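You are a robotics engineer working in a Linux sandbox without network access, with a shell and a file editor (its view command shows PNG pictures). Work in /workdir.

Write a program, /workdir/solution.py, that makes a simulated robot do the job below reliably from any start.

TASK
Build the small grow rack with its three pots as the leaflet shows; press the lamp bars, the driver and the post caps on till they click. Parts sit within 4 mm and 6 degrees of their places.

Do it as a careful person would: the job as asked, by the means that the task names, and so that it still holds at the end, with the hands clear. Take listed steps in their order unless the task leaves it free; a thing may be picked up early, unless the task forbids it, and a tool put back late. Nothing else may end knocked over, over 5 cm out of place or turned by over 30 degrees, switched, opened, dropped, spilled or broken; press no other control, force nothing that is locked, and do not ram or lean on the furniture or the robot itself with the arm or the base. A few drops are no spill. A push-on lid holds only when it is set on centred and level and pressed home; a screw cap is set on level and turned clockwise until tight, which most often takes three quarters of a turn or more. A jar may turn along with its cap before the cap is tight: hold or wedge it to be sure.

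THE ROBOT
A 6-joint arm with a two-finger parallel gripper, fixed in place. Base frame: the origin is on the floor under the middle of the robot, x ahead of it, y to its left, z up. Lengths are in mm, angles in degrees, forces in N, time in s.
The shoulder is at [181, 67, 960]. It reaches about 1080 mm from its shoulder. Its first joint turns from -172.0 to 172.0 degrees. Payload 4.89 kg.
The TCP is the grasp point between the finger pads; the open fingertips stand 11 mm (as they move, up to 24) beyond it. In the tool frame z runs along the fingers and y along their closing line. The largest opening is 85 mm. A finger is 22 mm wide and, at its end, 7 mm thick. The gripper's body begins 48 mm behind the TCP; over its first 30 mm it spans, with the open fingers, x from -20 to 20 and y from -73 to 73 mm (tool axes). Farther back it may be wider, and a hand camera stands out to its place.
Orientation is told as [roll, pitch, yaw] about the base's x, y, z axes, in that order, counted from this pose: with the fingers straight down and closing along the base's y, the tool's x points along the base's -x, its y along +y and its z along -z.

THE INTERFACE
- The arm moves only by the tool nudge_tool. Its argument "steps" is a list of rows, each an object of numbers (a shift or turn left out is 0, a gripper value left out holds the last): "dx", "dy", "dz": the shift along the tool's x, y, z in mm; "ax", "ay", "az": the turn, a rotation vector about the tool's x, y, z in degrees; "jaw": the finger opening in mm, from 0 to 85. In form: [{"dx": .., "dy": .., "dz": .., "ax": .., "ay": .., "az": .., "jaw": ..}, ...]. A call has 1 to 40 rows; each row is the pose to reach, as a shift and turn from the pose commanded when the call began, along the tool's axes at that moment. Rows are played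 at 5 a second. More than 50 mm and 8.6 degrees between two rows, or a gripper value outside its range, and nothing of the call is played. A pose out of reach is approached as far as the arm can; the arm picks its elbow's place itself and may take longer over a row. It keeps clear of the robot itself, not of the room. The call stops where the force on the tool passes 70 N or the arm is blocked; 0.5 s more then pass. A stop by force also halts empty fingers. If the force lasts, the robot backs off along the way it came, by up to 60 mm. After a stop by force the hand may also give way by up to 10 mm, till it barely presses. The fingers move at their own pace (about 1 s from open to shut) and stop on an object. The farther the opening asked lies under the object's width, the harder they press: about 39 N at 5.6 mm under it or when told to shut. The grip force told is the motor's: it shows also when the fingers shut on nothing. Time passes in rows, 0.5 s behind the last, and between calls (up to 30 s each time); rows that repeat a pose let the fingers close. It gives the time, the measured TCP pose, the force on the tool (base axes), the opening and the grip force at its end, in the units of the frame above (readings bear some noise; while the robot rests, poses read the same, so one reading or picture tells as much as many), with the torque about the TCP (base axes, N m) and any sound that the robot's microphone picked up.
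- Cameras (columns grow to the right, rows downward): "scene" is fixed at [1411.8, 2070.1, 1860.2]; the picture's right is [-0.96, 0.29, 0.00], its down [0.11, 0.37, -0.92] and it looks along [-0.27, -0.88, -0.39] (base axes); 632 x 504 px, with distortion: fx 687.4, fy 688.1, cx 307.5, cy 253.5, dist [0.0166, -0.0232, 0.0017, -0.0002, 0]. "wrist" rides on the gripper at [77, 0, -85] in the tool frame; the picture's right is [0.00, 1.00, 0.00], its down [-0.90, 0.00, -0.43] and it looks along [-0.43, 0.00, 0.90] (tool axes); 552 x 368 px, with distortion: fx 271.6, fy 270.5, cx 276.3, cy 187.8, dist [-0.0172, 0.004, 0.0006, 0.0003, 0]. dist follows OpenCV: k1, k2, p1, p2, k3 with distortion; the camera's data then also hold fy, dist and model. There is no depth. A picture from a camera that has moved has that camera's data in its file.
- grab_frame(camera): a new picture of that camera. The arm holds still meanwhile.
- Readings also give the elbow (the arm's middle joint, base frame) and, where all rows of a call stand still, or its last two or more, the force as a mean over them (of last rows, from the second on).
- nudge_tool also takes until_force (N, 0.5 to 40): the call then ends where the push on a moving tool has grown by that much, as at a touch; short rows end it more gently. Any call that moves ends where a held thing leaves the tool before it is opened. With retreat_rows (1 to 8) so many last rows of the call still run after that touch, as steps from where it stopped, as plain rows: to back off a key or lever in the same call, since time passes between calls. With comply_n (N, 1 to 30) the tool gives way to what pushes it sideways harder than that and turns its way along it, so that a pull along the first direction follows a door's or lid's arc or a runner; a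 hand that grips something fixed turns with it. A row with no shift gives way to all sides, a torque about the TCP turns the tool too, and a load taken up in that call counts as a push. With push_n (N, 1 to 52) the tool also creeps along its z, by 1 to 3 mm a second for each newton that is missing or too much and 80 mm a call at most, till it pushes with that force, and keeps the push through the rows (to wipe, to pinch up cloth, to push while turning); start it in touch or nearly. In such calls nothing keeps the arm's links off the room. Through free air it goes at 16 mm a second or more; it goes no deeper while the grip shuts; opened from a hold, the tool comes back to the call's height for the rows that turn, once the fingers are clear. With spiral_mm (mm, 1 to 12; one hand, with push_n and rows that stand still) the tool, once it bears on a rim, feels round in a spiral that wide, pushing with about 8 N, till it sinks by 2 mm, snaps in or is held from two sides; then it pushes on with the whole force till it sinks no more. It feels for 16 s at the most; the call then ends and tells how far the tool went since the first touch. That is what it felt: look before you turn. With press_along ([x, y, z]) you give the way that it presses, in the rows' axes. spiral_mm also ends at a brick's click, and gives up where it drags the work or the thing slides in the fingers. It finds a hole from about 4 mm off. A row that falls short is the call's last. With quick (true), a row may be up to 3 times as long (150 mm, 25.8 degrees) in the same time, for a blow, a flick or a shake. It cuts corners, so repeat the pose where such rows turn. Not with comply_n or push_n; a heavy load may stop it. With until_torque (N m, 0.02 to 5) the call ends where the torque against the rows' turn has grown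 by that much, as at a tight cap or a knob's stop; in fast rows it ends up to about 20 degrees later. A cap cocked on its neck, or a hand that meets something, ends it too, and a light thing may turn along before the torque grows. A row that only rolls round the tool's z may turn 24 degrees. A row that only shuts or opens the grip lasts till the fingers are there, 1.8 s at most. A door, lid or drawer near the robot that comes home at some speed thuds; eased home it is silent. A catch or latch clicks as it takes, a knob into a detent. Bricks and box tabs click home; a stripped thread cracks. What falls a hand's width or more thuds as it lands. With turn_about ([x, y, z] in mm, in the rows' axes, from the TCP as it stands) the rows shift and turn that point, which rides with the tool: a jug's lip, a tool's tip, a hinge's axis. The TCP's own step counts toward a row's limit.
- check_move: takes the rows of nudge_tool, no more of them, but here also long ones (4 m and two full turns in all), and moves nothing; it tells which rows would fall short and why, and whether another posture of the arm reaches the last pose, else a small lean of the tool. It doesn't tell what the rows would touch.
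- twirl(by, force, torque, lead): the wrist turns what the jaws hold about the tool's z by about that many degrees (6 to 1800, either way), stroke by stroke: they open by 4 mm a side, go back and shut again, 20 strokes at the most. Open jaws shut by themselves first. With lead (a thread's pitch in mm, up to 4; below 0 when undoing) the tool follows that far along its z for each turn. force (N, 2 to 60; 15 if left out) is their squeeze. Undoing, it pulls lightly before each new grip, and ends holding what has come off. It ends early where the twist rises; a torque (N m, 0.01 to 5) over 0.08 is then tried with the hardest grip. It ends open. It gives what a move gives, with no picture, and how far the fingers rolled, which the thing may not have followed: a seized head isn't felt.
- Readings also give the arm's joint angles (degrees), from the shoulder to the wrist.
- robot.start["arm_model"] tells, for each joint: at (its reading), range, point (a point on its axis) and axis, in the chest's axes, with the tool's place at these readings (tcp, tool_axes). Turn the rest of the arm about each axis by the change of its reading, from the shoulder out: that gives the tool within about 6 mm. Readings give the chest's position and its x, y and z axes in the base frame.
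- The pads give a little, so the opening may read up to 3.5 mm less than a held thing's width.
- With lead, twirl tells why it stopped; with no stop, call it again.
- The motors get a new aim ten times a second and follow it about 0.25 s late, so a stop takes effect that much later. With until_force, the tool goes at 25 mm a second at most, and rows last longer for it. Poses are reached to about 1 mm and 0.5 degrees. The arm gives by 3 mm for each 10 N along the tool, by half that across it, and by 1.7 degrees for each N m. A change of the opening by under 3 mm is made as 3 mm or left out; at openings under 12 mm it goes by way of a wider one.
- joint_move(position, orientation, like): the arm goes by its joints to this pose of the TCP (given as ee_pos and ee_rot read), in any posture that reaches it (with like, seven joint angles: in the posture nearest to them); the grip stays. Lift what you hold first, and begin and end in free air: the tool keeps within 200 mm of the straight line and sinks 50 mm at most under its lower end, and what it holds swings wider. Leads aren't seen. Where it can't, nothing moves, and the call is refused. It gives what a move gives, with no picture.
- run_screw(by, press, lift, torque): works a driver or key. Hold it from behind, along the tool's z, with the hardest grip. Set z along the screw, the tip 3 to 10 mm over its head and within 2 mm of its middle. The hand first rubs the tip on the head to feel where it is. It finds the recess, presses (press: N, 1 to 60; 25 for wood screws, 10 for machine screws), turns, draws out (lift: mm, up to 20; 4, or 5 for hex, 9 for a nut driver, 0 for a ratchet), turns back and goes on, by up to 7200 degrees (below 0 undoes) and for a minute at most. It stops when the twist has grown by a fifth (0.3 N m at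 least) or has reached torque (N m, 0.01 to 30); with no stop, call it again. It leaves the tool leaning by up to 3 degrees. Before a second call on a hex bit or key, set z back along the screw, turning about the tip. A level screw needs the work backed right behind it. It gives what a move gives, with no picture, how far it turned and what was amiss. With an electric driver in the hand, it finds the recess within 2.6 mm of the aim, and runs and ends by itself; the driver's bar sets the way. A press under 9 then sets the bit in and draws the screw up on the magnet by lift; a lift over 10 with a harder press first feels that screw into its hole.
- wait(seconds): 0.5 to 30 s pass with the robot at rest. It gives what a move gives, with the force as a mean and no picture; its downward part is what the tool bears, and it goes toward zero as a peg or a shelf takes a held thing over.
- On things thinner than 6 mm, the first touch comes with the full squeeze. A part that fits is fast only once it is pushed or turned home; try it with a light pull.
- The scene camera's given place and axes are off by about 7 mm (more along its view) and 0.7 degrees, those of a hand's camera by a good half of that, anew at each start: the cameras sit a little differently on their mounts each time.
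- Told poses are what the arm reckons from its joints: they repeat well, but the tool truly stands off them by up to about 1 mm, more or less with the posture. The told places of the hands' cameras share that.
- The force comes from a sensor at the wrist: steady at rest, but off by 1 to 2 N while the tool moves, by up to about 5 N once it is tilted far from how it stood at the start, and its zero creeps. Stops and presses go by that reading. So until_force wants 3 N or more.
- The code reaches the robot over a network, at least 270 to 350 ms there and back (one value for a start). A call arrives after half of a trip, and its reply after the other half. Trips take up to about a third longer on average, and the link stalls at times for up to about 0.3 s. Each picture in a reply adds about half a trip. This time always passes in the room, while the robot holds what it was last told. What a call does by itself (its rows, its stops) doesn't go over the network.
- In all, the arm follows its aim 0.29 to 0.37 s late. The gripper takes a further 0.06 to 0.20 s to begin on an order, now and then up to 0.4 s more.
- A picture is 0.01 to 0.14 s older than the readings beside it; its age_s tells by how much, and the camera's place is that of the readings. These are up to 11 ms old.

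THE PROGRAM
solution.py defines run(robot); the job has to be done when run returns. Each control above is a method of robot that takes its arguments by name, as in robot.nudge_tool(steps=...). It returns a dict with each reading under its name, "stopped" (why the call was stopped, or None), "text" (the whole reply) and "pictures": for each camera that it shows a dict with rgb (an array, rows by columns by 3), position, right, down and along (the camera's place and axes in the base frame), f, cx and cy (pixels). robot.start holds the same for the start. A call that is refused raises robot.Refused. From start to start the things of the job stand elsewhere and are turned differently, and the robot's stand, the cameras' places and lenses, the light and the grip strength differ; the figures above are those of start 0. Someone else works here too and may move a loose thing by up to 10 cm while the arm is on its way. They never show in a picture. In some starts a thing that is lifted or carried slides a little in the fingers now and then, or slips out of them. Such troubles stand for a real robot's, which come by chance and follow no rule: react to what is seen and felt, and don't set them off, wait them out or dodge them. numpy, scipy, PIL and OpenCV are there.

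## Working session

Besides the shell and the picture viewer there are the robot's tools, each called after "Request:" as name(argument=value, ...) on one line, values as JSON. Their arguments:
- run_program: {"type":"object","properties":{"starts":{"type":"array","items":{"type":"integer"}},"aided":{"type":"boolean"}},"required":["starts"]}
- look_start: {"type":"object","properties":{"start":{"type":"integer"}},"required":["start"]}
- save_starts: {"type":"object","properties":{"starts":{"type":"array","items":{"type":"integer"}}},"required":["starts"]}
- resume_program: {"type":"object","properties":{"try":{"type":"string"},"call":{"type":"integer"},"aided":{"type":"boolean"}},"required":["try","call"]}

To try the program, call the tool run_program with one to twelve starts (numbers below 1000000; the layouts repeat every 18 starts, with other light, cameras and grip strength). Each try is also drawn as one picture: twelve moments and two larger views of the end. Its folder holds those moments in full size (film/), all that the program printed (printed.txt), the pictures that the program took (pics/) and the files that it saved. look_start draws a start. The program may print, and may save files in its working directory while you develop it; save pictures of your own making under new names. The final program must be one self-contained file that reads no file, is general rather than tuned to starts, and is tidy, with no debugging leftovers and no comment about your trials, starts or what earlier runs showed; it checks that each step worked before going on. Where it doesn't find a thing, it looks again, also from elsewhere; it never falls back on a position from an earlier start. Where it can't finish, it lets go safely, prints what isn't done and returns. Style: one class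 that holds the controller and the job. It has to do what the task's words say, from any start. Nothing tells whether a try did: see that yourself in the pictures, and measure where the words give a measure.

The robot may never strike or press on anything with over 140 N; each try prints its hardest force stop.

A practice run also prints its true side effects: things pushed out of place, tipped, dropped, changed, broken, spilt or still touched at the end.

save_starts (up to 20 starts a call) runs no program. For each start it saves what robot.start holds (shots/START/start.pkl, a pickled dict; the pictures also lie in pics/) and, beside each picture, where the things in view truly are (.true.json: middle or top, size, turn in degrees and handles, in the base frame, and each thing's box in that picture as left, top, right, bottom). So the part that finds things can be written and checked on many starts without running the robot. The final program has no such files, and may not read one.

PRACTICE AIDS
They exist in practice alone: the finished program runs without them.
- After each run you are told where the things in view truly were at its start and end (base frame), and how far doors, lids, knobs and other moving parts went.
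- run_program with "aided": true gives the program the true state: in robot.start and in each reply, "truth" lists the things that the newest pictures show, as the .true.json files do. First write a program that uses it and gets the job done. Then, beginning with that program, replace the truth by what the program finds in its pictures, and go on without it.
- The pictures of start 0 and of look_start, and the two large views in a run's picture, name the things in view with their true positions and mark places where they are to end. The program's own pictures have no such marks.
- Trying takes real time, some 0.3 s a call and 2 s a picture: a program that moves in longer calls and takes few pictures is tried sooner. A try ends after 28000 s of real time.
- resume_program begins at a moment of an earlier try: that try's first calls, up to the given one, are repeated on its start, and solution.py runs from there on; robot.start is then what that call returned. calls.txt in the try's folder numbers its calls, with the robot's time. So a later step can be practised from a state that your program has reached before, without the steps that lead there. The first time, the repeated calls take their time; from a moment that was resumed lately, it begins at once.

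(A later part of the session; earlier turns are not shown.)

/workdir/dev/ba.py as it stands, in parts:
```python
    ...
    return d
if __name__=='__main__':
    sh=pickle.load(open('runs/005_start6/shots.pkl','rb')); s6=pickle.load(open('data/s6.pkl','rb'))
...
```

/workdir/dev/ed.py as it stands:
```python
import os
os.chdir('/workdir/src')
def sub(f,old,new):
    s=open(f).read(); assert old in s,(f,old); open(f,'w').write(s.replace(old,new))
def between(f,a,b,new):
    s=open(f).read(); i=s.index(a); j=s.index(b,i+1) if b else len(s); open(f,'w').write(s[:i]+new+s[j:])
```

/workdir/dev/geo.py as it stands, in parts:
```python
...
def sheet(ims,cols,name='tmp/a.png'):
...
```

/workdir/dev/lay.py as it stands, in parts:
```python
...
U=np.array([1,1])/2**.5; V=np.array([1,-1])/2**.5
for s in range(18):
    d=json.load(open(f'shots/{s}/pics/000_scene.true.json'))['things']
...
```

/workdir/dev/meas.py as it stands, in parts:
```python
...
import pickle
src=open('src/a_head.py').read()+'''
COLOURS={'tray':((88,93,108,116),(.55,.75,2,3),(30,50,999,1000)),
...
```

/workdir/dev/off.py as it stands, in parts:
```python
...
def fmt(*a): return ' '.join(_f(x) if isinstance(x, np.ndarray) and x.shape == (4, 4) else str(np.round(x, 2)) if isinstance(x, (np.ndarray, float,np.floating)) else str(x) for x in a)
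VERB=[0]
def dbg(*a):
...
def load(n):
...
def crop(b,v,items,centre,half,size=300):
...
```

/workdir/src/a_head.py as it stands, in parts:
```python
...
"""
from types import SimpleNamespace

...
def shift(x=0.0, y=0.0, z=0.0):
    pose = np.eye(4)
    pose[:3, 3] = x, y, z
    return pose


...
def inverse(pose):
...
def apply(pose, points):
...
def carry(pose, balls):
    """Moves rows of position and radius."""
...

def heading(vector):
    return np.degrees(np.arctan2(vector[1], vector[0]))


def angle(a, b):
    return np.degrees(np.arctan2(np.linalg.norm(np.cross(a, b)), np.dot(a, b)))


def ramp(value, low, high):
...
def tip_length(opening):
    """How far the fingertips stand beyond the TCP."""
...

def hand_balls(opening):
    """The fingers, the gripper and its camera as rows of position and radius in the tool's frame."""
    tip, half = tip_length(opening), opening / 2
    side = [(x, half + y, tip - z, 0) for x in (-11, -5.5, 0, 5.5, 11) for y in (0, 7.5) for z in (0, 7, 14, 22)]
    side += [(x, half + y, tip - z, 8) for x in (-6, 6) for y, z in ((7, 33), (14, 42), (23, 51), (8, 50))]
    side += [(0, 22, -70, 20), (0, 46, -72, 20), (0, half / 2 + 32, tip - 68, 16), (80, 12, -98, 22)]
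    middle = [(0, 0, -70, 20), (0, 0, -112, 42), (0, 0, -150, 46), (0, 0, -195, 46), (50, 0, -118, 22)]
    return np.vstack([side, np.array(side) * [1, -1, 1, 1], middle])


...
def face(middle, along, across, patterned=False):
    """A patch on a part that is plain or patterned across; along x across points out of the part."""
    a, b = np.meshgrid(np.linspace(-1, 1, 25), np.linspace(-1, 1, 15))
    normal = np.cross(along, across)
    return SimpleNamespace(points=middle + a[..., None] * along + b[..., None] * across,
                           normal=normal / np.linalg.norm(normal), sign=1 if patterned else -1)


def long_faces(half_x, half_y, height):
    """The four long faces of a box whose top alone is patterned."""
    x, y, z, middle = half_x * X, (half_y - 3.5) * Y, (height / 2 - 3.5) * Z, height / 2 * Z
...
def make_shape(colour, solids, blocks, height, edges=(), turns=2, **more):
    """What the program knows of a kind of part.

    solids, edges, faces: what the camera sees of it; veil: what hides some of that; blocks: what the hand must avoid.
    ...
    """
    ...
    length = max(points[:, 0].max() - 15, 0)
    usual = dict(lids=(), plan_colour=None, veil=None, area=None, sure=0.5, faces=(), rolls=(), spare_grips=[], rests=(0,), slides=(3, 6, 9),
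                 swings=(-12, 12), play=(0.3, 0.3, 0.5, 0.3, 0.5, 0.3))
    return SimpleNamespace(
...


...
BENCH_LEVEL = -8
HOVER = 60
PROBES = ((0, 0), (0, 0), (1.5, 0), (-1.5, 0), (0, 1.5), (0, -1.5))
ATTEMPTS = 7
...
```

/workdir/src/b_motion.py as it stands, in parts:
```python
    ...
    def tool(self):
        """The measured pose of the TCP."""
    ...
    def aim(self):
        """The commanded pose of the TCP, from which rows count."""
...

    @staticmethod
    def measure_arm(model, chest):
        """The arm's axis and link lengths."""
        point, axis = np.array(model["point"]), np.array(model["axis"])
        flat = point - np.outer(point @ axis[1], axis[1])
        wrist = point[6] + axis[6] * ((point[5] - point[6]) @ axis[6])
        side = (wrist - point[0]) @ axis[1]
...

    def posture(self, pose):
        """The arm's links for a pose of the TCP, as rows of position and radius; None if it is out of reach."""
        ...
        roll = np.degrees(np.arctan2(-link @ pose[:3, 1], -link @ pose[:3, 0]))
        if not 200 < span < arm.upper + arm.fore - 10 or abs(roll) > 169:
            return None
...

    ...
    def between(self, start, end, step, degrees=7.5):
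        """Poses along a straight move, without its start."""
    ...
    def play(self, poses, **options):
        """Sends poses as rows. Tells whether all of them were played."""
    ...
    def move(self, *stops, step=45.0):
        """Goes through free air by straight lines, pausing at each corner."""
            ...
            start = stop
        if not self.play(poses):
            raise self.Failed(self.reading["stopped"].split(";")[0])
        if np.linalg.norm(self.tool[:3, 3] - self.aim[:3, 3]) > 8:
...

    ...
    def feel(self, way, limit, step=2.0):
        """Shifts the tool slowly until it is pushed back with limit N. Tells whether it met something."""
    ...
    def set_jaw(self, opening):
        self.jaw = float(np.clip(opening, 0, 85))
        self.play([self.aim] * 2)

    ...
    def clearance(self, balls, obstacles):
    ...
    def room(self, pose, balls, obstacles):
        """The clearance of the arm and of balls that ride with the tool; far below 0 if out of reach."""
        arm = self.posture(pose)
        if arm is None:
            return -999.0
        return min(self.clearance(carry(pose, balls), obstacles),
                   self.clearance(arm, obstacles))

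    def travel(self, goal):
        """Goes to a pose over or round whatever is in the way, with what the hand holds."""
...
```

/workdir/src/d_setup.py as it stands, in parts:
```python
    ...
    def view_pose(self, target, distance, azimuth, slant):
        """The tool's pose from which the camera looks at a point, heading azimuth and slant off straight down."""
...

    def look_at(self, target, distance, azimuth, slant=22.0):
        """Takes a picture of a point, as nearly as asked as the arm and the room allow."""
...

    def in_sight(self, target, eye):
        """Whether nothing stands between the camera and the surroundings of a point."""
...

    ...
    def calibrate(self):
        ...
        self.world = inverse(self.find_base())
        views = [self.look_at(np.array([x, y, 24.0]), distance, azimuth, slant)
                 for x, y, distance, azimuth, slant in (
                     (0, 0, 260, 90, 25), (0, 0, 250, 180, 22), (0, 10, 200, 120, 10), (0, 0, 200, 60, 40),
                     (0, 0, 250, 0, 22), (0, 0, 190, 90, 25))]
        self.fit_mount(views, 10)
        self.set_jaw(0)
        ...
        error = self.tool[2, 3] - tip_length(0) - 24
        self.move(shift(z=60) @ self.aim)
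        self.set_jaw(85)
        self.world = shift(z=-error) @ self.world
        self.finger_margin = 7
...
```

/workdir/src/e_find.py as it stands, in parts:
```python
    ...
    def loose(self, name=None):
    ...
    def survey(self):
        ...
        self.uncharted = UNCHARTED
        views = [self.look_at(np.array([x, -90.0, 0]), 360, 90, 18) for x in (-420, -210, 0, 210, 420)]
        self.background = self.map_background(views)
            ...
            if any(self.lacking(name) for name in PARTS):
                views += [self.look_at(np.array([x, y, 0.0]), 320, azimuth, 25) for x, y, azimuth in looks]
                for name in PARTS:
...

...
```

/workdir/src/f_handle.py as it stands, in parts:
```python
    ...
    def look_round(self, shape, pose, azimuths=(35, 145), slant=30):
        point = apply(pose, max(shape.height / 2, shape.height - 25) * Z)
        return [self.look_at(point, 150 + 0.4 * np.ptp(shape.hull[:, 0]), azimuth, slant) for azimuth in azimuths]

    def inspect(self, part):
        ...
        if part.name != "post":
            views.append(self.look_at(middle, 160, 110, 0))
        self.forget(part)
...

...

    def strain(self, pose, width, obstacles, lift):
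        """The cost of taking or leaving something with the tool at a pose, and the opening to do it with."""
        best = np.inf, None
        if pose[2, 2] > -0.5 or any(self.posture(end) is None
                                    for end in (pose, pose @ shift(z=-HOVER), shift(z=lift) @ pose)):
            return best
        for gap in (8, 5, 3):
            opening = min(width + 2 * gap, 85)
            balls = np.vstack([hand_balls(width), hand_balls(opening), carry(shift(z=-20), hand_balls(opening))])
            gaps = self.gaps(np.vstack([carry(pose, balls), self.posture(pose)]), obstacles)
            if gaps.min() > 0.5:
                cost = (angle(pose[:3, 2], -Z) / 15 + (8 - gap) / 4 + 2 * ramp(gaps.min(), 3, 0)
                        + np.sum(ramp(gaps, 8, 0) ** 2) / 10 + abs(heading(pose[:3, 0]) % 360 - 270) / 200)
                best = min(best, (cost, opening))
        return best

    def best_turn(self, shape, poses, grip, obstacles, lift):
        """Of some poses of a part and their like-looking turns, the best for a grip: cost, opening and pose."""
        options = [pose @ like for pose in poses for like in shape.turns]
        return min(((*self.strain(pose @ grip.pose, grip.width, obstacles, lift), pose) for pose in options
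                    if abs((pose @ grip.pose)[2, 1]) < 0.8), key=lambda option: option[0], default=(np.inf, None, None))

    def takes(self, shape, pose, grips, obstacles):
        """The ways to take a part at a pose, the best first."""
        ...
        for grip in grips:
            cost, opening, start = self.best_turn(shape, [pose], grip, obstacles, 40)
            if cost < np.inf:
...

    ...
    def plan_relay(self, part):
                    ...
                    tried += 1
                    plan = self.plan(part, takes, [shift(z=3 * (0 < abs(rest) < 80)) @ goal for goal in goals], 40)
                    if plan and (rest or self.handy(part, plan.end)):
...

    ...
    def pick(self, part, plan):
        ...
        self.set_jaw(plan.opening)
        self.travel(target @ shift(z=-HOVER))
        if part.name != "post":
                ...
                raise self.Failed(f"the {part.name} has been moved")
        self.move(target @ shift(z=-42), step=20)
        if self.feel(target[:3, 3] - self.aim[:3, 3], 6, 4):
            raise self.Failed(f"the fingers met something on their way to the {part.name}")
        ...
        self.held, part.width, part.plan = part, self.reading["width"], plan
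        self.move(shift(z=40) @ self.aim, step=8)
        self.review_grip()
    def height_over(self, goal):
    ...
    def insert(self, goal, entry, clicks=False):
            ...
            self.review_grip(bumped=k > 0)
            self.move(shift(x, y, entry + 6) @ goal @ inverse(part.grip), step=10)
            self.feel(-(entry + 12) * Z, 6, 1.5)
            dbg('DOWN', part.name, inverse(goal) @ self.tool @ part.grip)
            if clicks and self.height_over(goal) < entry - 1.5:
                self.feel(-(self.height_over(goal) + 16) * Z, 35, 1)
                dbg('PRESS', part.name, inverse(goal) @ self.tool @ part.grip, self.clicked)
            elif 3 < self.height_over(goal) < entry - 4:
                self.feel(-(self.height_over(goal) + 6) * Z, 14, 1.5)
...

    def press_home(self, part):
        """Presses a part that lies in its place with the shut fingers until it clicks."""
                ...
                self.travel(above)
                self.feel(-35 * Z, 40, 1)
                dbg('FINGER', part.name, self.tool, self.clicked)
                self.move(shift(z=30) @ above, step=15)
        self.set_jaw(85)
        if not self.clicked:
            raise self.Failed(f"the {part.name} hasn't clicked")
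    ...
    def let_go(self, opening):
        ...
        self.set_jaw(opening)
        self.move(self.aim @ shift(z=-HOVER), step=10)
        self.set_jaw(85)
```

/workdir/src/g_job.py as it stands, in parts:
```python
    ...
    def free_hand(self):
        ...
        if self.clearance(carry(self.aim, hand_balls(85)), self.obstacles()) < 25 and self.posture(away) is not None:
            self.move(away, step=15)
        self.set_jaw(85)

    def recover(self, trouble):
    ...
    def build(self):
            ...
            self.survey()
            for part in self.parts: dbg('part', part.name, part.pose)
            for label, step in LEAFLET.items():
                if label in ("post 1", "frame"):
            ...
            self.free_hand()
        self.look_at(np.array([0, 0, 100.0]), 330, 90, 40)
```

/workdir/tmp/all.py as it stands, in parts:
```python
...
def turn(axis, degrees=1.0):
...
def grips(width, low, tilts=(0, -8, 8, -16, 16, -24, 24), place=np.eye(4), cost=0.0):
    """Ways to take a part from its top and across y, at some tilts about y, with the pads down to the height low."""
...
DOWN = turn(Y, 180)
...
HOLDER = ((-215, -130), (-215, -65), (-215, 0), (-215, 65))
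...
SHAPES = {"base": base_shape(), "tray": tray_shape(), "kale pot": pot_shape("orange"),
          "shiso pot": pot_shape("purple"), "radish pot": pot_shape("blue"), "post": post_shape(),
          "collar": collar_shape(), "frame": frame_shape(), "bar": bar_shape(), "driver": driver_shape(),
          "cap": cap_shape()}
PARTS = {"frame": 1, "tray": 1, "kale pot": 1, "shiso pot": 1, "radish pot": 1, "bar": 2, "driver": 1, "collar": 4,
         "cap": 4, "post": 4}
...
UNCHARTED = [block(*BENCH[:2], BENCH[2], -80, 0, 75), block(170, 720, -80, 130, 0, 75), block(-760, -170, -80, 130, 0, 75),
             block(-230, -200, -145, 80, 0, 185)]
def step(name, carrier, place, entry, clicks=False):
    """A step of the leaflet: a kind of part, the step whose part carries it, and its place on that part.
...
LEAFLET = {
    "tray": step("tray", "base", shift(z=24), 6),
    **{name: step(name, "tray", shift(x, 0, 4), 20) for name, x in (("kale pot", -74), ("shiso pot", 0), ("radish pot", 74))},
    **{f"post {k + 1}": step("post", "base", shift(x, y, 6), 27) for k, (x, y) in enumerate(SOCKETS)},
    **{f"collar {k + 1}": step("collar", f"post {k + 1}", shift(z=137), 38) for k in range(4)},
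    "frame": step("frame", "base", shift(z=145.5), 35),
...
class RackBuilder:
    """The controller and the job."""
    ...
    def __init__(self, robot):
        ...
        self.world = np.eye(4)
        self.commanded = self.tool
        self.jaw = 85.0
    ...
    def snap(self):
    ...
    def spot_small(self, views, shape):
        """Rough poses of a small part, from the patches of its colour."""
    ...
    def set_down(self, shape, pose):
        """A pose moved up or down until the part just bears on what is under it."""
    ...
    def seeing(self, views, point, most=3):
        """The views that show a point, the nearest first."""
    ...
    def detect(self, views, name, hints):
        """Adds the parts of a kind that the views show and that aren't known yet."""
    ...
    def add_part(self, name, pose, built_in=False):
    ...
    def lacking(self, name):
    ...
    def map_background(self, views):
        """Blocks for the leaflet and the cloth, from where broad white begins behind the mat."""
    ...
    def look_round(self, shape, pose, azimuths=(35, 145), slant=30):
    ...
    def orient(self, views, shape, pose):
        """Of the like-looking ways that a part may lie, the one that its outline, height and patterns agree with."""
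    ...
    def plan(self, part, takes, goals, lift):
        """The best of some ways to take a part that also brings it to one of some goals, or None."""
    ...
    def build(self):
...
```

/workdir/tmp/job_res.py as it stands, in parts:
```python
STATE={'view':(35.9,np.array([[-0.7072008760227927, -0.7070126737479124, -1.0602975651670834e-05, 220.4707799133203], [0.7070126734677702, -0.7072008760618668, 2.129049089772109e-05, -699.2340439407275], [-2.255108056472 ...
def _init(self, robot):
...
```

```bash
cd /workdir
python3 - <<'E'
exec(open('dev/ed.py').read())
sub('a_head.py','''    middle = [(0, 0, -70, 20), (0, 0, -112, 42), (0, 0, -150, 46), (0, 0, -195, 46), (50, 0, -118, 22)]
''','''    side += [(-45, 12, -87, 8), (-45, 12, -103, 8), (-50, 13, -128, 11), (-50, 13, -148, 11)]
    middle = [(0, 0, -70, 20), (0, 0, -112, 42), (0, 0, -150, 46), (0, 0, -195, 46), (50, 0, -118, 22),
              (-42, 0, -90, 11), (-48, 0, -132, 13)]
''')
sub('a_head.py','PROBES = ((0, 0), (0, 0), (1.5, 0), (-1.5, 0), (0, 1.5), (0, -1.5))','PROBES = ((0, 0), (0, 0), (0, 2.2), (0, -2.2), (2.2, 0), (-2.2, 0))')
sub('b_motion.py','def posture(self, pose):','def posture(self, pose, reserve=10):')
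sub('b_motion.py','arm.upper + arm.fore - 10 or','arm.upper + arm.fore - reserve or')
between('b_motion.py','    def travel(self, goal):',None,'''    def rise(self, pose, height):
        """Two stops on the way up to a height: straight up, but toward the arm's foot where it wouldn't reach."""
        inward = (apply(self.world, self.links.foot) - pose[:3, 3]) * [1, 1, 0]
        stops = []
        for lift in np.clip(height - pose[2, 3], 0, [40, 400]):
            ups = [shift(*(share * inward + lift * Z)) @ pose for share in np.arange(0, 0.4, 0.01)]
            stops.append(next((up for up in ups if self.posture(up, 10 + lift / 10) is not None), ups[0]))
        return stops

    def routes(self, start, goal, lowest):
        """Lists of stops from one pose to another that cross over no lower than a height, the shortest first."""
        lower_end = min(start[2, 3], goal[2, 3])
        routes = [[goal]] if lower_end > lowest or np.linalg.norm((goal - start)[:2, 3]) < 30 else []
        for height in np.arange(max(lowest, lower_end), 400, 25):
            up, down = self.rise(start, height), self.rise(goal, height)[::-1]
            detours = [[]]
            for y in (-130, -220):
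                first, last = (shift(y=min(0.0, y - pose[1, 3])) @ pose for pose in (up[-1], down[0]))
                detours += [[first], [last], [first, last]]
                detours += [[first, shift(x) @ last, shift(x) @ down[0]] for x in (-70, 70)]
                detours += [[shift(x) @ up[-1], shift(x) @ first, last] for x in (-70, 70)]
            routes += [[*up, *detour, *down, goal] for detour in detours]
        for k, route in enumerate(routes):
            routes[k] = [b for a, b in zip((start, *route), route) if not np.allclose(a, b, atol=0.01)]
        return sorted(routes, key=lambda route: sum(20 + np.linalg.norm((b - a)[:3, 3])
                                                    for a, b in zip((start, *route), route)))

    def find_route(self, goal):
        """Stops that lead to a pose over or round whatever is in the way, with what the hand holds, or None."""
        start, obstacles = self.aim, self.obstacles()
        balls = hand_balls(self.reading["width"])
        if self.held:
            balls = np.vstack([balls, carry(self.held.grip, self.held.shape.skin)])
        tallest = max([0] + [part.shape.height for part in self.loose() if part.name != "post" and part is not self.held])
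        lowest = tallest + 35 + max(np.max(balls[:, 3] - balls[:, :3] @ end[2, :3]) for end in (start, goal))
        ends = [(end[:3, 3], self.room(end, balls, obstacles)) for end in (start, goal)]

        def lack(route, bearable):
            """By how much a route comes too near to things; near its ends it may be as near as they are."""
            worst = 0.0
            for a, b in zip((start, *route), route):
                for pose in self.between(a, b, 15, 6):
                    wanted = min(20.0, *(max(room, -30) - 1 + 0.15 * np.linalg.norm(pose[:3, 3] - at)
                                         for at, room in ends))
                    worst = max(worst, (wanted - self.room(pose, balls, obstacles)) / max(wanted, 2))
                    if worst >= bearable:
                        return worst
            return worst

        best, least = None, 0.5
        for route in self.routes(start, goal, lowest) if ends[1][1] > 0 else ():
            if least > 0 and (worst := lack(route, least)) < least:
                best, least = route, worst
        return best

    def travel(self, goal):
        route = self.find_route(goal)
        if route is None:
            raise self.Failed("no free way for the arm")
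        self.move(*route, step=30 if self.held else 45)

''')
sub('b_motion.py','''        tallest = max([0] + [part.shape.height for part in self.loose() if part.name != "post" and part is not self.held])
        lowest = tallest + 35 +''','''        tallest = max([0] + [part.shape.hull[:, 2].max() for part in self.loose()
                             if part.name != "post" and part is not self.held])
        lowest = tallest + 10 +''')
sub('b_motion.py','''        arm = self.posture(pose)
        if arm is None:
            return -999.0
        return min(self.clearance(carry(pose, balls), obstacles),
                   self.clearance(arm, obstacles))''','''        arm = self.posture(pose, 6)
        if arm is None:
            return -999.0
        return min(self.clearance(carry(pose, balls), obstacles), self.clearance(arm, obstacles))''')
between('d_setup.py','    def look_at(','    def in_sight(','''    def look_at(self, target, distance, azimuth, slant):
        """A picture of a point, as nearly as asked as the arm and the room allow, in a list; empty if none can be had."""
        obstacles, balls = self.obstacles(), np.vstack([hand_balls(self.reading["width"]), hand_balls(85)])
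        options = [(abs(a) * (slant + 4) / 1000 + abs(s) / 10 + abs(d) / 40, distance + d, azimuth + a, slant + s)
                   for a in range(-180, 180, 15) for s in (0, -10, 10, 20, 30) for d in (0, 30, 60, 100, 150, -70)]
        poses = (self.view_pose(np.array(target, float), *option) for _, *option in sorted(options) if option[0] > 140)
        poses = (pose for pose in poses if self.posture(pose) is not None and self.room(pose, balls, obstacles) >= 20
                 and self.in_sight(target, (pose @ self.mount)[:3, 3]))
        for pose in islice(poses, 8):
            route = self.find_route(pose)
            if route is not None:
                self.move(*route)
                self.set_jaw(85)
                return [self.snap()]
        return []

    def look(self, looks):
        """Pictures for some looks, each of point, distance, heading and slant."""
        views = [view for look in looks for view in self.look_at(*look)]
        if not views:
            raise self.Failed("no place to look from")
        return views

''')
sub('a_head.py','from types import','from itertools import islice\nfrom types import')
sub('d_setup.py','''        views = [self.look_at(np.array([x, y, 24.0]), distance, azimuth, slant)
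                 for x, y, distance, azimuth, slant in (
                     (0, 0, 260, 90, 25), (0, 0, 250, 180, 22), (0, 10, 200, 120, 10), (0, 0, 200, 60, 40),
                     (0, 0, 250, 0, 22), (0, 0, 190, 90, 25))]
''','''        views = self.look((24 * Z, *side) for side in (
            (260, 90, 25), (250, 180, 22), (200, 120, 10), (200, 60, 40), (250, 0, 22), (190, 90, 25)))
''')
sub('d_setup.py','''        self.move(shift(z=60) @ self.aim)
        self.set_jaw(85)
''','''        self.move(shift(z=60) @ self.aim)
''')
sub('b_motion.py','''        self.jaw = float(np.clip(opening, 0, 85))
        self.play([self.aim] * 2)''','''        opening = float(np.clip(opening, 0, 85))
        if opening != self.jaw:
            self.jaw = opening
            self.play([self.aim] * 2)''')
sub('b_motion.py','''        if not self.play(poses):
            raise''','''        if not self.play(poses or [start]):
            raise''')
sub('e_find.py','views = [self.look_at(np.array([x, -90.0, 0]), 360, 90, 18) for x in (-420, -210, 0, 210, 420)]','views = self.look(((x, -90, 0), 360, 90, 18) for x in (-420, -210, 0, 210, 420))')
sub('e_find.py','views += [self.look_at(np.array([x, y, 0.0]), 320, azimuth, 25) for x, y, azimuth in looks]','views += [view for x, y, azimuth in looks for view in self.look_at((x, y, 0), 320, azimuth, 25)]')
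sub('f_handle.py','return [self.look_at(point, 150 + 0.4 * np.ptp(shape.hull[:, 0]), azimuth, slant) for azimuth in azimuths]','return self.look((point, 150 + 0.4 * np.ptp(shape.hull[:, 0]), azimuth, slant) for azimuth in azimuths)')
sub('f_handle.py','views.append(self.look_at(middle, 160, 110, 0))','views += self.look_at(middle, 160, 110, 0)')
between('f_handle.py','    def strain(','    def best_turn(','''    def strain(self, pose, width, obstacles, lift):
        """The cost of taking or leaving something with the tool at a pose, and the opening to do it with."""
        best = np.inf, None
        if pose[2, 2] > -0.5 or any(self.posture(end) is None
                                    for end in (pose, pose @ shift(z=-HOVER), shift(z=lift) @ pose)):
            return best
        shut = np.vstack([carry(pose, hand_balls(width)), self.posture(pose)])
        if self.clearance(np.vstack([shut + [0, 0, z, 0] for z in np.linspace(0, lift, 4)]), obstacles) < 0.5:
            return best
        for gap in (8, 5, 3):
            opening = min(width + 2 * gap, 85)
            way_in = [carry(pose @ shift(z=-back), hand_balls(opening)) for back in np.linspace(0, HOVER, 4)]
            gaps = self.gaps(np.vstack([shut, *way_in]), obstacles)
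            if gaps.min() > 0.5:
                cost = (angle(pose[:3, 2], -Z) / 15 + (8 - gap) / 4 + 2 * ramp(gaps.min(), 3, 0)
                        + np.sum(ramp(gaps, 8, 0) ** 2) / 10 + abs(heading(pose[:3, 0]) % 360 - 270) / 200)
                best = min(best, (cost, opening))
        return best

''')
sub('f_handle.py','''                self.feel(-(self.height_over(goal) + 16) * Z, 35, 1)
                dbg('PRESS', part.name, inverse(goal) @ self.tool @ part.grip, self.clicked)
''','''                self.press(self.height_over(goal) + 2)
                dbg('PRESS', part.name, inverse(goal) @ self.tool @ part.grip, self.clicked)
''')
sub('f_handle.py','''    def press_home(self, part):''','''    def press(self, way):
        """Presses down over a way, harder and harder, until a click is heard."""
        bottom = self.tool[2, 3] - way
        for force in (14, 24, 38):
            if not self.clicked:
                self.feel((bottom - 0.35 * force - self.aim[2, 3]) * Z, force, 1)
                dbg('STAGE', force, self.tool[2, 3] - bottom, self.clicked)

    def press_home(self, part):''')
sub('f_handle.py','''                self.feel(-35 * Z, 40, 1)
''','''                self.press(18)
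''')
sub('f_handle.py','''                self.move(shift(z=30) @ above, step=15)
        self.set_jaw(85)
''','''                self.move(shift(z=30) @ above, step=15)
''')
sub('f_handle.py','''step=10)
        self.set_jaw(85)
''','''step=10)
''')
sub('g_job.py','''            self.move(away, step=15)
        self.set_jaw(85)
''','''            self.move(away, step=15)
''')
sub('g_job.py','''            for part in self.parts: dbg('part', part.name, part.pose)
''','''            dbg('parts', *[x for part in self.parts for x in (part.name, part.pose)])
''')
sub('g_job.py','self.look_at(np.array([0, 0, 100.0]), 330, 90, 40)','self.look_at(100 * Z, 330, 90, 40)')
E
cat dev/det.py
```

```text
exec(open('dev/off.py').read())
VERB[0]=len(sys.argv)>3
names=sys.argv[2].split(',') if len(sys.argv)>2 else list(PARTS)
for n in eval(sys.argv[1]):
    b,vs,tr=load(n); sv=vs[4:9]; t0=time.time()
    b.background=b.map_background(sv)
    o=f'{n}:'
    for name in names:
        b.detect(sv,name,[shift(x,y) for x,y in HOLDER] if name=='post' else []); ps=b.loose(name)
        if b.lacking(name): o+=f' {name} MISSING{b.lacking(name)}'
        for p in ps:
            ts=[t for t in tr if t.name==name]
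            m=apply(p.pose,p.shape.middle)
            if name=='cap':
                if p.pose[2,2]<.8: o+=f' cap({m[0]:.0f},{m[1]:.0f},lying)'
                continue
            t=min(ts,key=lambda t:np.linalg.norm(t.c-m)); e=np.linalg.norm((t.c-m)[:2])
            per=360/len(p.shape.turns)
            ey=(heading(p.pose[:3,0])-t.yaw+per/2)%per-per/2 if per>20 else 0
            if e>4 or abs(ey)>3: o+=f' {name} ERR {e:.1f} {ey:.0f}'
            if name=='bar':
                P=b.orient(b.seeing(vs[4:],m,4),p.shape,p.pose); o+=f' bar tilt {angle(P[:3,2],Z):.0f}/{t.tilt} {np.round(apply(P,p.shape.middle)-t.c)} up_y {P[1,2]:.1f}'
    print(o,f'{time.time()-t0:.1f}s')
```

```bash
cd /workdir && nproc && cat > dev/plan.py <<'E'
# dev/plan.py "range(18)" [mess seed] [v]: the job with perfect perception and no robot: tests planning only
exec(open('dev/off.py').read())
import os, multiprocessing as mp, traceback
def state(n):
    f=f'/workdir/data/p{n}.pkl'
    if not os.path.exists(f):
        b,vs,tr=load(n); sv=vs[4:9]; bg=b.background=b.map_background(sv)
        for name in PARTS: b.detect(sv,name,[shift(x,y) for x,y in HOLDER] if name=='post' else [])
        for p in b.loose('bar'): p.pose=b.orient(b.seeing(vs[4:],apply(p.pose,p.shape.middle),4),p.shape,p.pose)
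        if b.lacking('cap'): b.add_part('cap',shift(-190,90))
        pickle.dump((b.world,b.mount,b.links,bg,[(p.name,p.pose) for p in b.loose()]),open(f,'wb'))
    return pickle.load(open(f,'rb'))
ODD={'post':[91.3],'collar':[101.7,180,0],'cap':[90,180,0],'driver':[90,180,'end',0],'bar':[90,180,0],'frame':[0],'tray':[0],'kale pot':[83.2,0],'shiso pot':[83.2,0],'radish pot':[83.2,0]}
class Fake(RackBuilder):
    def play(s,poses,**o):
        if not o and s.watch:
            ob=s.obstacles()
            for p in poses[::2]:
                if s.posture(p,0) is None: s.notes.append('UNREACHABLE')
        s.commanded=inverse(s.world)@poses[-1]; s.rows+=len(poses)
        w=max(s.jaw,s.grab if s.jaw==0 else 0); s.reading=dict(width=w,stopped=None); return True
    tool=property(lambda s:s.world@s.commanded if hasattr(s,'commanded') else np.eye(4))
    def snap(s): return None
    def calibrate(s): pass
    def survey(s):
        s.uncharted=UNCHARTED; n=len(s.look(((x,-90,0),360,90,18) for x in (-420,-210,0,210,420)))
        if n<5: s.notes.append(f'survey{n}')
        s.uncharted=[]
    def fit(s,views,shape,pose,*a,**k): return pose,1.0
    def inspect(s,part):
        n=len(s.look_round(part.shape,part.pose)+s.look_at(apply(part.pose,part.shape.middle),160,110,0))
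        if n<3: s.notes.append(f'{part.name} views{n}')
    def review_grip(s,bumped=False): pass
    def feel(s,way,limit,step=2):
        if s.held is None: s.commanded=inverse(s.world)@shift(*way)@s.aim; return False
        s.commanded=inverse(s.world)@s.goal@inverse(s.held.grip); s.clicked=True; return True
    def pick(s,part,plan):
        s.grab=plan.grip.width; t=angle((plan.start@plan.grip.pose)[:3,2],-Z); e=angle((plan.end@plan.grip.pose)[:3,2],-Z)
        if plan.total>6: s.notes.append(f'{part.name}:c{plan.total:.0f}/{t:.0f}/{e:.0f}')
        RackBuilder.pick(s,part,plan)
    def insert(s,goal,*a): s.goal=goal; RackBuilder.insert(s,goal,*a)
    def put_down(s,goal):
        s.goal=goal; s.notes.append(f'relay {s.held.name} {s.held.pose[:2,3].round()}->{goal[:2,3].round()} t{angle(goal[:3,2],Z):.0f}'); RackBuilder.put_down(s,goal)
    def let_go(s,o):
        p=s.held; RackBuilder.let_go(s,o)
        if 20<angle(p.pose[:3,2],Z)<60: p.pose=s.set_down(p.shape,shift(*p.pose[:3,3])@turn(Z,heading(p.pose[:3,0])))
    def recover(s,trouble): raise RuntimeError(str(trouble))
    def build_in(s,step):
        if s.rng is not None and s.rng.random()<0.35 and s.loose(step.name):
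            carrier=s.done[step.carrier].pose@step.place
            p=min(s.loose(step.name),key=lambda part: np.linalg.norm(part.pose[:2,3]-carrier[:2,3])); odd=ODD[p.name][s.rng.integers(len(ODD[p.name]))]
            for _ in range(50):
                big=p.name in('frame','tray','bar'); yaw=heading(p.pose[:3,0])+s.rng.normal()*20 if big else s.rng.uniform(0,360)
                q=s.set_down(p.shape,shift(*(p.pose[:3,3]+s.rng.uniform(-70,70,3)))@turn(Z,yaw)@(turn(Y,90) if odd=='end' else turn(X,odd))@shift(*-p.shape.middle))
                pts=apply(q,p.shape.hull)
                if s.clearance(np.pad(pts[pts[:,2]>1],((0,0),(0,1))),s.obstacles([p]))>0 and apply(q,p.shape.middle)[1]>-250 and abs(s.aim[:3,3]-q[:3,3]).max()>90:
                    p.pose=q; s.notes.append(f'<{p.name} {odd} {apply(q,p.shape.middle)[:2].round()}>'); break
        return RackBuilder.build_in(s,step)
def one(n):
    W,mount,links,bg,parts=state(n%18); st=pickle.load(open(f'/workdir/shots/{n%18}/start.pkl','rb'))
    b=Fake(SimpleNamespace(start=st,Refused=KeyError)); b.world,b.mount,b.links,b.background=W,mount,links,bg
    b.commanded=inverse(W)@shift(0,-100,280)@turn(Z,90)@DOWN; b.notes=[]; b.rows=0; b.grab=0; b.watch=True
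    b.rng=np.random.default_rng(n) if n>=18 else None
    for a,p in parts: b.add_part(a,p)
    t=time.process_time(); out='ok'
    import io,contextlib
    try:
        with contextlib.redirect_stdout(io.StringIO()) as o: b.build()
        if len(b.done)<=len(LEAFLET): out='FAIL '+o.getvalue()[:80]
    except RuntimeError as e: out=f'FAIL {e}'
    except Exception: out='CRASH '+traceback.format_exc()[-400:]
    notes=b.notes if len(sys.argv)>2 or n<18 else b.notes[-3:] if out!='ok' else []
    return f'{n}: {out} cpu{time.process_time()-t:.0f} '+'; '.join(notes).replace('. ',' ').replace('.]',']').replace('  ',' ')
if __name__=='__main__':
    with mp.Pool() as P:
        r=P.map(one,eval(sys.argv[1]),1)
    quiet=[x for x in r if x.split()[1]=='ok' and len(x.split())==3]
    print('\n'.join(x for x in r if x not in quiet)); print(len(quiet),'plain ok')
E
export OMP_NUM_THREADS=1 OPENBLAS_NUM_THREADS=1; time python3 dev/plan.py "range(18)"
```

```text
2
0: FAIL the frame can't be taken cpu20 
1: ok cpu30 survey4
2: FAIL no free way for the arm cpu9 
3: FAIL the bar can't be taken cpu19 
4: FAIL no free way for the arm cpu6 
5: FAIL the bar can't be taken cpu20 
6: FAIL no free way for the arm cpu5 
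7: FAIL no free way for the arm cpu8 
8: FAIL the bar can't be taken cpu36 relay cap [157 109]->[260 20] t0
9: FAIL the bar can't be taken cpu19 frame:c7/24/24
10: FAIL no free way for the arm cpu8 
11: FAIL the frame can't be taken cpu25 cap:c8/24/24; relay cap [-179  1]->[-160 -160] t0
12: FAIL the bar can't be taken cpu21 
13: FAIL the bar can't be taken cpu21 
14: FAIL the bar can't be taken cpu23 
15: ok cpu49 cap:c11/54/35; relay cap [-124 -235]->[-160 -190] t0
16: FAIL the bar can't be taken cpu19 
17: FAIL the bar can't be taken cpu20 
0 plain ok
real	4m7.170s
user	8m9.116s
sys	0m1.492s
```

```bash
cd /workdir && cat > tmp/t.py <<'E'
import sys; N=int(sys.argv[1]); sys.argv=['x','[]']
src0=open('dev/plan.py').read().split("if __name__")[0].replace("except RuntimeError as e: out=f'FAIL {e}'","except RuntimeError as e: out=f'FAIL {e}'; globals()['b']=b; globals()['ex']=e")
exec(src0)
import cProfile,pstats
pr=cProfile.Profile(); print(pr.runcall(one,N))
if 0: pstats.Stats(pr).sort_stats('cumtime').print_stats(22)
print(list(b.done)[-1], b.held and b.held.name, fmt(b.aim@DOWN))
tb=ex.__context__.__traceback__
while tb.tb_next: tb=tb.tb_next; F=tb.tb_frame; print(F.f_code.co_name,end=' ')
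L=F.f_locals
if 'takes' in L:
    part=L['part']; print(fmt(part.pose,L['goal'],len(L['takes'])))
    ob=b.obstacles([part])
    for g in part.shape.grips[:3]:
        for nm,P in (('from',part.pose),('to',L['goal'])):
            for like in part.shape.turns[:4]:
                T=P@like@g.pose; balls=carry(T,hand_balls(g.width)); gp=b.gaps(balls,ob); k=gp.argmin()
                print(nm,fmt(T@DOWN,b.posture(T) is not None,gp[k],hand_balls(g.width)[k],b.strain(T,g.width,ob,31)))
else:
    goal=L['goal']; balls=hand_balls(b.reading['width'])
    if b.held: balls=np.vstack([balls,carry(b.held.grip,b.held.shape.skin)])
    ob=b.obstacles(); print(fmt(goal@DOWN,b.room(b.aim,balls,ob),b.room(goal,balls,ob)))
    gp=b.gaps(carry(goal,balls),ob); k=gp.argmin(); print(fmt(gp[k],balls[k],carry(goal,balls)[k]))
E
export OMP_NUM_THREADS=1 OPENBLAS_NUM_THREADS=1; python3 tmp/t.py 13 & python3 tmp/t.py 6 > tmp/o; wait; cat tmp/o
```

```text
13: FAIL the bar can't be taken cpu30 
frame None [-31.0 -141.0 66.3|0.0 25.4 -160.0]
6: FAIL no free way for the arm cpu7 
radish pot None [-240.0 86.7 137.5|0.0 25.5 140.0]Traceback (most recent call last):
  File "/workdir/tmp/t.py", line 8, in <module>
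    tb=ex.__context__.__traceback__
       ^^^^^^^^^^^^^^^^^^^^^^^^^^^^
AttributeError: 'NoneType' object has no attribute '__traceback__'
Traceback (most recent call last):
  File "/workdir/tmp/t.py", line 8, in <module>
    tb=ex.__context__.__traceback__
       ^^^^^^^^^^^^^^^^^^^^^^^^^^^^
AttributeError: 'NoneType' object has no attribute '__traceback__'
```

```bash
cd /workdir && sed -i "s/raise RuntimeError(str(trouble))/raise RuntimeError(str(trouble)) from trouble/" dev/plan.py && sed -i 's/ex.__context__/ex.__cause__/' tmp/t.py && export OMP_NUM_THREADS=1 OPENBLAS_NUM_THREADS=1; python3 tmp/t.py 13 & python3 tmp/t.py 6 > tmp/o; wait; cat tmp/o
```

```text
13: FAIL the bar can't be taken cpu31 
frame None [-31.0 -141.0 66.3|0.0 25.4 -160.0]
build_in build_in fetch [0.1 -130.1 7.4|0.0 0.0 0.0] [0.0 36.0 164.5|0.0 0.0 0.0] 0
from [0.1 -130.1 34.3|0.0 0.0 0.0] True 10.35 [-11.   -17.5   23.95   0.  ] (inf, None)
from [0.1 -130.1 34.3|-0.0 -0.0 -180.0] True 10.35 [11.   17.5  23.95  0.  ] (inf, None)
to [-0.0 36.0 191.4|0.0 -0.0 0.0] True 3.0 [-11.   -17.5   23.95   0.  ] (np.float64(0.9717428393262819), 36)
to [0.0 36.0 191.4|0.0 -0.0 180.0] True 3.0 [-11.    17.5   23.95   0.  ] (np.float64(0.9717428393262819), 36)
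from [-3.3 -130.1 35.6|0.0 -8.0 0.0] True 10.36 [ 11.   -17.5   23.95   0.  ] (inf, None)
from [3.4 -130.1 35.6|-0.0 -8.0 -180.0] True 10.35 [11.   17.5  23.95  0.  ] (inf, None)
to [-3.3 36.0 192.7|0.0 -8.0 0.0] True 3.0 [ 11.   -17.5   23.95   0.  ] (np.float64(1.2965798086547828), 36)
to [3.3 36.0 192.7|0.0 -8.0 180.0] True 3.0 [11.   17.5  23.95  0.  ] (np.float64(1.2965798086547828), 36)
from [3.4 -130.1 35.6|0.0 8.0 0.0] True 10.35 [-11.   -17.5   23.95   0.  ] (inf, None)
from [-3.3 -130.1 35.6|-0.0 8.0 -180.0] True 10.36 [-11.    17.5   23.95   0.  ] (inf, None)
to [3.3 36.0 192.7|0.0 8.0 0.0] True 3.0 [-11.   -17.5   23.95   0.  ] (np.float64(1.296579808654782), 36)
to [-3.3 36.0 192.7|0.0 8.0 180.0] True 3.0 [-11.    17.5   23.95   0.  ] (np.float64(1.296579808654782), 36)
6: FAIL no free way for the arm cpu7 
radish pot None [-240.0 86.7 137.5|0.0 25.5 140.0]
build_in build_in fetch pick pick travel [-215.0 65.0 225.1|0.0 -0.0 90.0] 12.73 28.8
28.8 [  0.   -14.    23.48   0.  ] [-201.     65.    201.67    0.  ]
```

```bash
cd /workdir && python3 - <<'E'
exec(open('dev/ed.py').read())
between('b_motion.py','    def rise(self','    def travel(self','''    def rise(self, pose, balls, obstacles):
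        """Poses that lift the tool step by step, giving way to obstacles and to the limit of the arm's reach."""
        def ease(pose):
            return min(self.room(pose, balls, obstacles), 22) - 30 * (self.posture(pose, 12) is None)

        path = [pose]
        while path[-1][2, 3] < CEILING:
            best = shift(z=12) @ path[-1]
            if ease(best) < 22:
                sides = [shift(*apply(turn(Z, side), size * X)) @ best for size in (5, 12) for side in range(0, 360, 45)]
                best = max([best, *sides], key=lambda pose: ease(pose) - 0.1 * np.linalg.norm((pose - best)[:3, 3]))
            path.append(best)
        return path

    @staticmethod
    def corners(path):
        """The poses at which a path bends or ends."""
        path = [b for a, b in zip([0, *path], path) if not np.allclose(a, b, atol=0.01)]
        return [b for a, b, c in zip(path, path[1:], path[2:]) if not np.allclose(b - a, c - b, atol=0.01)] + path[-1:]

    def routes(self, start, goal, balls, obstacles):
        """Lists of stops from one pose to another, the shortest first. They cross well above all loose parts."""
        tallest = max([0] + [part.shape.hull[:, 2].max() for part in self.loose()
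                             if part.name != "post" and part is not self.held])
        lowest = tallest + 10 + max(np.max(balls[:, 3] - balls[:, :3] @ end[2, :3]) for end in (start, goal))
        lower_end = min(start[2, 3], goal[2, 3])
        if lower_end > lowest or np.linalg.norm((goal - start)[:2, 3]) < 30:
            yield [goal]
        rises, routes = [self.rise(end, balls, obstacles) for end in (start, goal)], []
        for height in np.arange(max(lowest, lower_end), CEILING, 24):
            up, down = (self.corners([pose for pose in path if pose[2, 3] < height + 12] or path[:1]) for path in rises)
            detours = [[]]
            for y in (-130, -220):
                first, last = (shift(y=min(0.0, y - pose[1, 3])) @ pose for pose in (up[-1], down[-1]))
                detours += [[first], [last], [first, last]]
                detours += [[first, shift(x) @ last, shift(x) @ down[-1]] for x in (-70, 70)]
                detours += [[shift(x) @ up[-1], shift(x) @ first, last] for x in (-70, 70)]
            routes += [[start, *up, *detour, *down[::-1], goal] for detour in detours]
        routes.sort(key=lambda route: np.sum(np.linalg.norm(np.diff(route, axis=0)[:, :3, 3], axis=1) + 10))
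        yield from map(self.corners, routes)

    def find_route(self, goal):
        """Stops that lead to a pose over or round whatever is in the way, with what the hand holds, or None."""
        start, obstacles = self.aim, self.obstacles()
        balls = hand_balls(self.reading["width"])
        if self.held:
            balls = np.vstack([balls, carry(self.held.grip, self.held.shape.skin)])
        ends = [(end[:3, 3], self.room(end, balls, obstacles)) for end in (start, goal)]
        known = {}

        def lack(a, b):
            """By how much a stretch comes too near to things; near the route's ends it may be as near as they are."""
            key, worst = a.tobytes() + b.tobytes(), 0.0
            for pose in () if key in known else self.between(a, b, 15, 6):
                wanted = min(20.0, *(max(room, -30) - 1 + 0.12 * np.linalg.norm(pose[:3, 3] - at) for at, room in ends))
                worst = max(worst, (wanted - self.room(pose, balls, obstacles)) / max(wanted, 2))
                if worst > 0.5:
                    break
            return known.setdefault(key, worst)

        best, least = None, 0.5
        for route in self.routes(start, goal, balls, obstacles) if ends[1][1] > 0 else ():
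            stretches = list(zip((start, *route), route))
            if all(lack(*stretch) < least for stretch in stretches):
                best, least = route, max(lack(*stretch) for stretch in stretches) - 0.1
                if least < 0:
                    break
        return best

''')
sub('b_motion.py','''        if not self.play(poses or [start]):''','''        if not self.play(poses):''')
sub('a_head.py','HOVER = 60\n','CEILING = 400\n')
sub('a_head.py','''    pose = np.eye(4)
    pose[:3, :3] = Rotation.from_rotvec(np.asarray(axis, float) * degrees, degrees=True).as_matrix()
    return pose''','''    pose = np.eye(4)
    pose[:3, :3] = cv2.Rodrigues(np.asarray(axis, float) * np.radians(degrees))[0]
    return pose''')
sub('a_head.py','''def heading(vector):''','''def cross(a, b):
    return np.array([a[1] * b[2] - a[2] * b[1], a[2] * b[0] - a[0] * b[2], a[0] * b[1] - a[1] * b[0]])


def heading(vector):''')
for f in ('a_head.py','b_motion.py'): sub(f,'np.cross(','cross(')
sub('a_head.py','def hand_balls(opening):','@lru_cache(64)\ndef hand_balls(opening):')
sub('a_head.py','from itertools','from functools import lru_cache\nfrom itertools')
sub('a_head.py','''    return SimpleNamespace(
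        colour=colour, solids=solids, blocks=blocks, skin=points, hull=points[:, :3], height=height,
        middle=np.array([0, 0, height / 2]), core=np.linspace((-length, 0, height / 2), (length, 0, height / 2), 9),
        edges=list(edges), turns=[turn(Z, 360 * k / turns) for k in range(turns)],
        **{**usual, **more})
''','''    shape = SimpleNamespace(
        colour=colour, solids=solids, blocks=blocks, skin=points, hull=points[:, :3], height=height,
        middle=np.array([0, 0, height / 2]), edges=list(edges), turns=[turn(Z, 360 * k / turns) for k in range(turns)],
        **{**usual, **more})
    for grip in shape.grips + shape.spare_grips:
        x, _, z = apply(inverse(grip.pose), shape.hull).T
        grip.hover = tip_length(grip.width) - z[abs(x) < 18].min() + 10
    return shape
''')
sub('a_head.py','''    usual = dict(lids=(), plan_colour=None, veil=None, area=None, sure=0.5, faces=(), rolls=(), spare_grips=[], rests=(0,), slides=(3, 6, 9),
                 swings=(-12, 12), play=(0.3, 0.3, 0.5, 0.3, 0.5, 0.3))''','''    usual = dict(lids=(), faces=(), veil=None, plan_colour=None, area=None, sure=0.5, rolls=(), grips=[],
                 spare_grips=[], rests=(0,), slides=(3, 6, 9), swings=(-12, 12), play=(0.3, 0.3, 0.5, 0.3, 0.5, 0.3),
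                 core=np.linspace((-length, 0, height / 2), (length, 0, height / 2), 9))''')
between('f_handle.py','    def strain(','    def takes(','''    def strain(self, pose, grip, obstacles, lift, bearable=np.inf):
        """The cost of taking or leaving something with the tool at a pose, and the opening to do it with."""
        best = np.inf, None
        awkward = angle(pose[:3, 2], -Z) / 15 + abs(heading(pose[:3, 0]) % 360 - 270) / 200
        if pose[2, 2] > -0.5 or awkward > bearable or any(
                self.posture(end) is None for end in (pose, pose @ shift(z=-grip.hover), shift(z=lift) @ pose)):
            return best
        shut = np.vstack([carry(pose, hand_balls(grip.width)), self.posture(pose)])
        if any(self.clearance(shut + [0, 0, z, 0], obstacles) < 0.5 for z in np.linspace(0, lift, 4)):
            return best
        for gap in (8, 5, 3):
            opening = min(grip.width + 2 * gap, 85)
            way_in = [carry(pose @ shift(z=-back), hand_balls(opening)) for back in np.linspace(0, grip.hover, 3)]
            if awkward + (8 - gap) / 4 < min(best[0], bearable):
                gaps = np.r_[self.gaps(shut, obstacles), self.gaps(np.vstack(way_in), obstacles)]
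                if gaps.min() > 0.5:
                    tightness = (8 - gap) / 4 + 2 * ramp(gaps.min(), 3, 0) + np.sum(ramp(gaps, 8, 0) ** 2) / 10
                    best = min(best, (awkward + tightness, opening))
        return best

    def best_turn(self, shape, poses, grip, obstacles, lift):
        """Of some poses of a part and their like-looking turns, the best for a grip: cost, opening and pose."""
        best = np.inf, None, None
        options = [pose @ like for pose in poses for like in shape.turns if abs((pose @ like @ grip.pose)[2, 1]) < 0.8]
        for pose in sorted(options, key=lambda pose: (pose @ grip.pose)[1, 0]):
            cost, opening = self.strain(pose @ grip.pose, grip, obstacles, lift, best[0])
            if cost < best[0]:
                best = cost, opening, pose
        return best

''')
sub('f_handle.py','self.best_turn(shape, [pose], grip, obstacles, 40)','self.best_turn(shape, [pose], grip, obstacles, self.lift(shape))')
sub('f_handle.py','''    def takes(''','''    @staticmethod
    def lift(shape):
        """How far a part goes straight up before it is carried off."""
        return 20 if shape.height < 100 else 40

    def takes(''')
sub('f_handle.py','for goal in goals], 40)','for goal in goals], 30)')
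sub('f_handle.py','self.travel(target @ shift(z=-HOVER))','self.travel(target @ shift(z=-plan.grip.hover))')
sub('f_handle.py','''        self.move(target @ shift(z=-42), step=20)
''','')
sub('f_handle.py','self.move(shift(z=40) @ self.aim, step=8)','self.move(shift(z=self.lift(part.shape)) @ self.aim, step=8)')
sub('f_handle.py','self.move(self.aim @ shift(z=-HOVER), step=10)','self.move(self.aim @ shift(z=-part.plan.grip.hover), step=8)')
sub('g_job.py','self.aim @ shift(z=-HOVER)','self.aim @ shift(z=-40)')
E
export OMP_NUM_THREADS=1 OPENBLAS_NUM_THREADS=1; time python3 dev/plan.py "range(18)"
```

```text
0: FAIL the frame can't be taken cpu7 
1: ok cpu12 survey4
2: FAIL no free way for the arm cpu3 
4: FAIL no driver is to be seen cpu9 
5: ok cpu15 relay bar [ 86 -248]->[ 256 -103] t40
6: FAIL no free way for the arm cpu2 
7: ok cpu17 cap:c12/44/45; relay cap [ 23 -231]->[ 110 -190] t0
8: ok cpu17 relay cap [157 109]->[260 20] t0
9: ok cpu13 frame:c7/24/24
10: ok cpu16 cap:c12/46/45; relay cap [-135 -225]->[-190 -190] t0
11: FAIL the frame can't be taken cpu10 cap:c8/24/24; relay cap [-179  1]->[-160 -160] t0
14: FAIL the cap can't be taken cpu11 
15: ok cpu17 cap:c11/54/35; relay cap [-124 -235]->[-160 -190] t0
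5 plain ok
real	1m49.142s
user	3m26.211s
sys	0m0.813s
```

```bash
cd /workdir && sed -i 's/b.strain(T,g.width,ob,31)/b.strain(T,g,ob,31)/' tmp/t.py && export OMP_NUM_THREADS=1 OPENBLAS_NUM_THREADS=1; (python3 tmp/t.py 2; python3 tmp/t.py 0 | head -4; python3 tmp/t.py 14 | head -3) & (python3 tmp/t.py 6;  python3 tmp/t.py 11 | head -4; python3 dev/det.py "[4]" driver v) > tmp/o; wait; cat tmp/o
```

```text
2: FAIL no free way for the arm cpu4 
post 2 None [-226.0 30.9 137.6|0.0 25.5 110.0]
build_in build_in fetch pick pick travel [-215.0 -0.0 208.1|0.0 -0.0 90.0] 12.8 13.33
13.33 [  0.   -14.    23.48   0.  ] [-201.     -0.    184.67    0.  ]
0: FAIL the frame can't be taken cpu10 
collar 4 None [-381.9 -51.7 61.9|-0.0 25.4 -40.0]
build_in build_in fetch [-406.9 -30.2 -1.1|0.2 0.1 26.1] [0.0 0.0 145.5|0.0 0.0 0.0] 0
from [-406.8 -30.3 24.5|0.2 0.1 26.1] False 1.75 [-11.   -26.    22.63   0.  ] (inf, None)
14: FAIL the cap can't be taken cpu16 
driver None [-55.5 118.5 153.0|0.0 25.5 -100.0]
build_in build_in fetch [-57.7 149.9 2.2|90.1 -0.0 96.8] [135.0 62.0 170.0|0.0 0.0 -0.0] 0
6: FAIL no free way for the arm cpu3 
radish pot None [-240.0 86.7 137.5|0.0 25.5 140.0]
build_in build_in fetch pick pick travel [-215.0 65.0 208.1|0.0 -0.0 90.0] 12.73 13.33
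13.33 [  0.   -14.    23.48   0.  ] [-201.     65.    184.67    0.  ]
11: FAIL the frame can't be taken cpu13 cap:c8/24/24; relay cap [-179  1]->[-160 -160] t0
collar 4 None [-401.0 -70.6 62.0|0.0 25.4 -40.0]
build_in build_in fetch [-426.0 -49.2 -1.1|0.1 0.0 16.9] [0.0 0.0 145.5|0.0 0.0 0.0] 0
from [-426.0 -49.2 24.5|0.1 0.0 16.9] False 1.81 [-11.   -26.    22.63   0.  ] (inf, None)
candidates [213.7 71.0 -1.0|0.3 0.2 82.4] 0.39
4: driver MISSING1 0.1s
```

```bash
cd /workdir && cat >> tmp/t.py <<'E'
    for p in b.rise(b.aim,balls,ob)[:9]: print(fmt(p@DOWN,b.room(p,balls,ob)))
    for p in b.rise(goal,balls,ob)[:3]: print(fmt(p@DOWN,b.room(p,balls,ob)))
E
export OMP_NUM_THREADS=1 OPENBLAS_NUM_THREADS=1; python3 tmp/t.py 6 | tail -12; python3 - <<'E'
exec(open('dev/off.py').read())
b,vs,tr=load(4); sv=vs[4:9]; sh=SHAPES['driver']; t=[t for t in tr if t.name=='driver'][0]; print(t.c,t.yaw)
b.background=b.map_background(sv)
VERB[0]=1; b.detect(sv,'driver',[])
P=shift(*t.c)@turn(Z,t.yaw)@shift(z=-14)
print(fmt(*b.spot_small(sv,sh)))
geo.sheet([crop(b,v,[(sh,P)],t.c,60) for v in b.seeing(sv,t.c)],3)
E
```

```text
[-240.0 86.7 137.5|0.0 25.5 140.0] 12.73
[-243.5 83.2 149.5|0.0 25.5 140.0] 7.57
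[-238.5 83.2 161.5|0.0 25.5 140.0] 10.05
[-235.0 79.7 173.5|0.0 25.5 140.0] 7.23
[-230.0 79.7 185.5|0.0 25.5 140.0] 6.44
[-226.5 76.1 197.5|0.0 25.5 140.0] 8.33
[-222.9 72.6 209.5|0.0 25.5 140.0] 14.65
[-217.9 72.6 221.5|0.0 25.5 140.0] 22.46
[-212.9 72.6 233.5|0.0 25.5 140.0] 30.0
[-215.0 65.0 208.1|0.0 -0.0 90.0] 13.33
[-215.0 65.0 220.1|0.0 -0.0 90.0] 24.04
[-215.0 65.0 232.1|0.0 -0.0 90.0] 30.0
[210.88243277  71.00864367  14.14960102] 90.0
candidates [213.7 71.0 -1.0|0.3 0.2 82.4] 0.39
[209.7 72.8 0.0|0.0 0.0 90.0]
```

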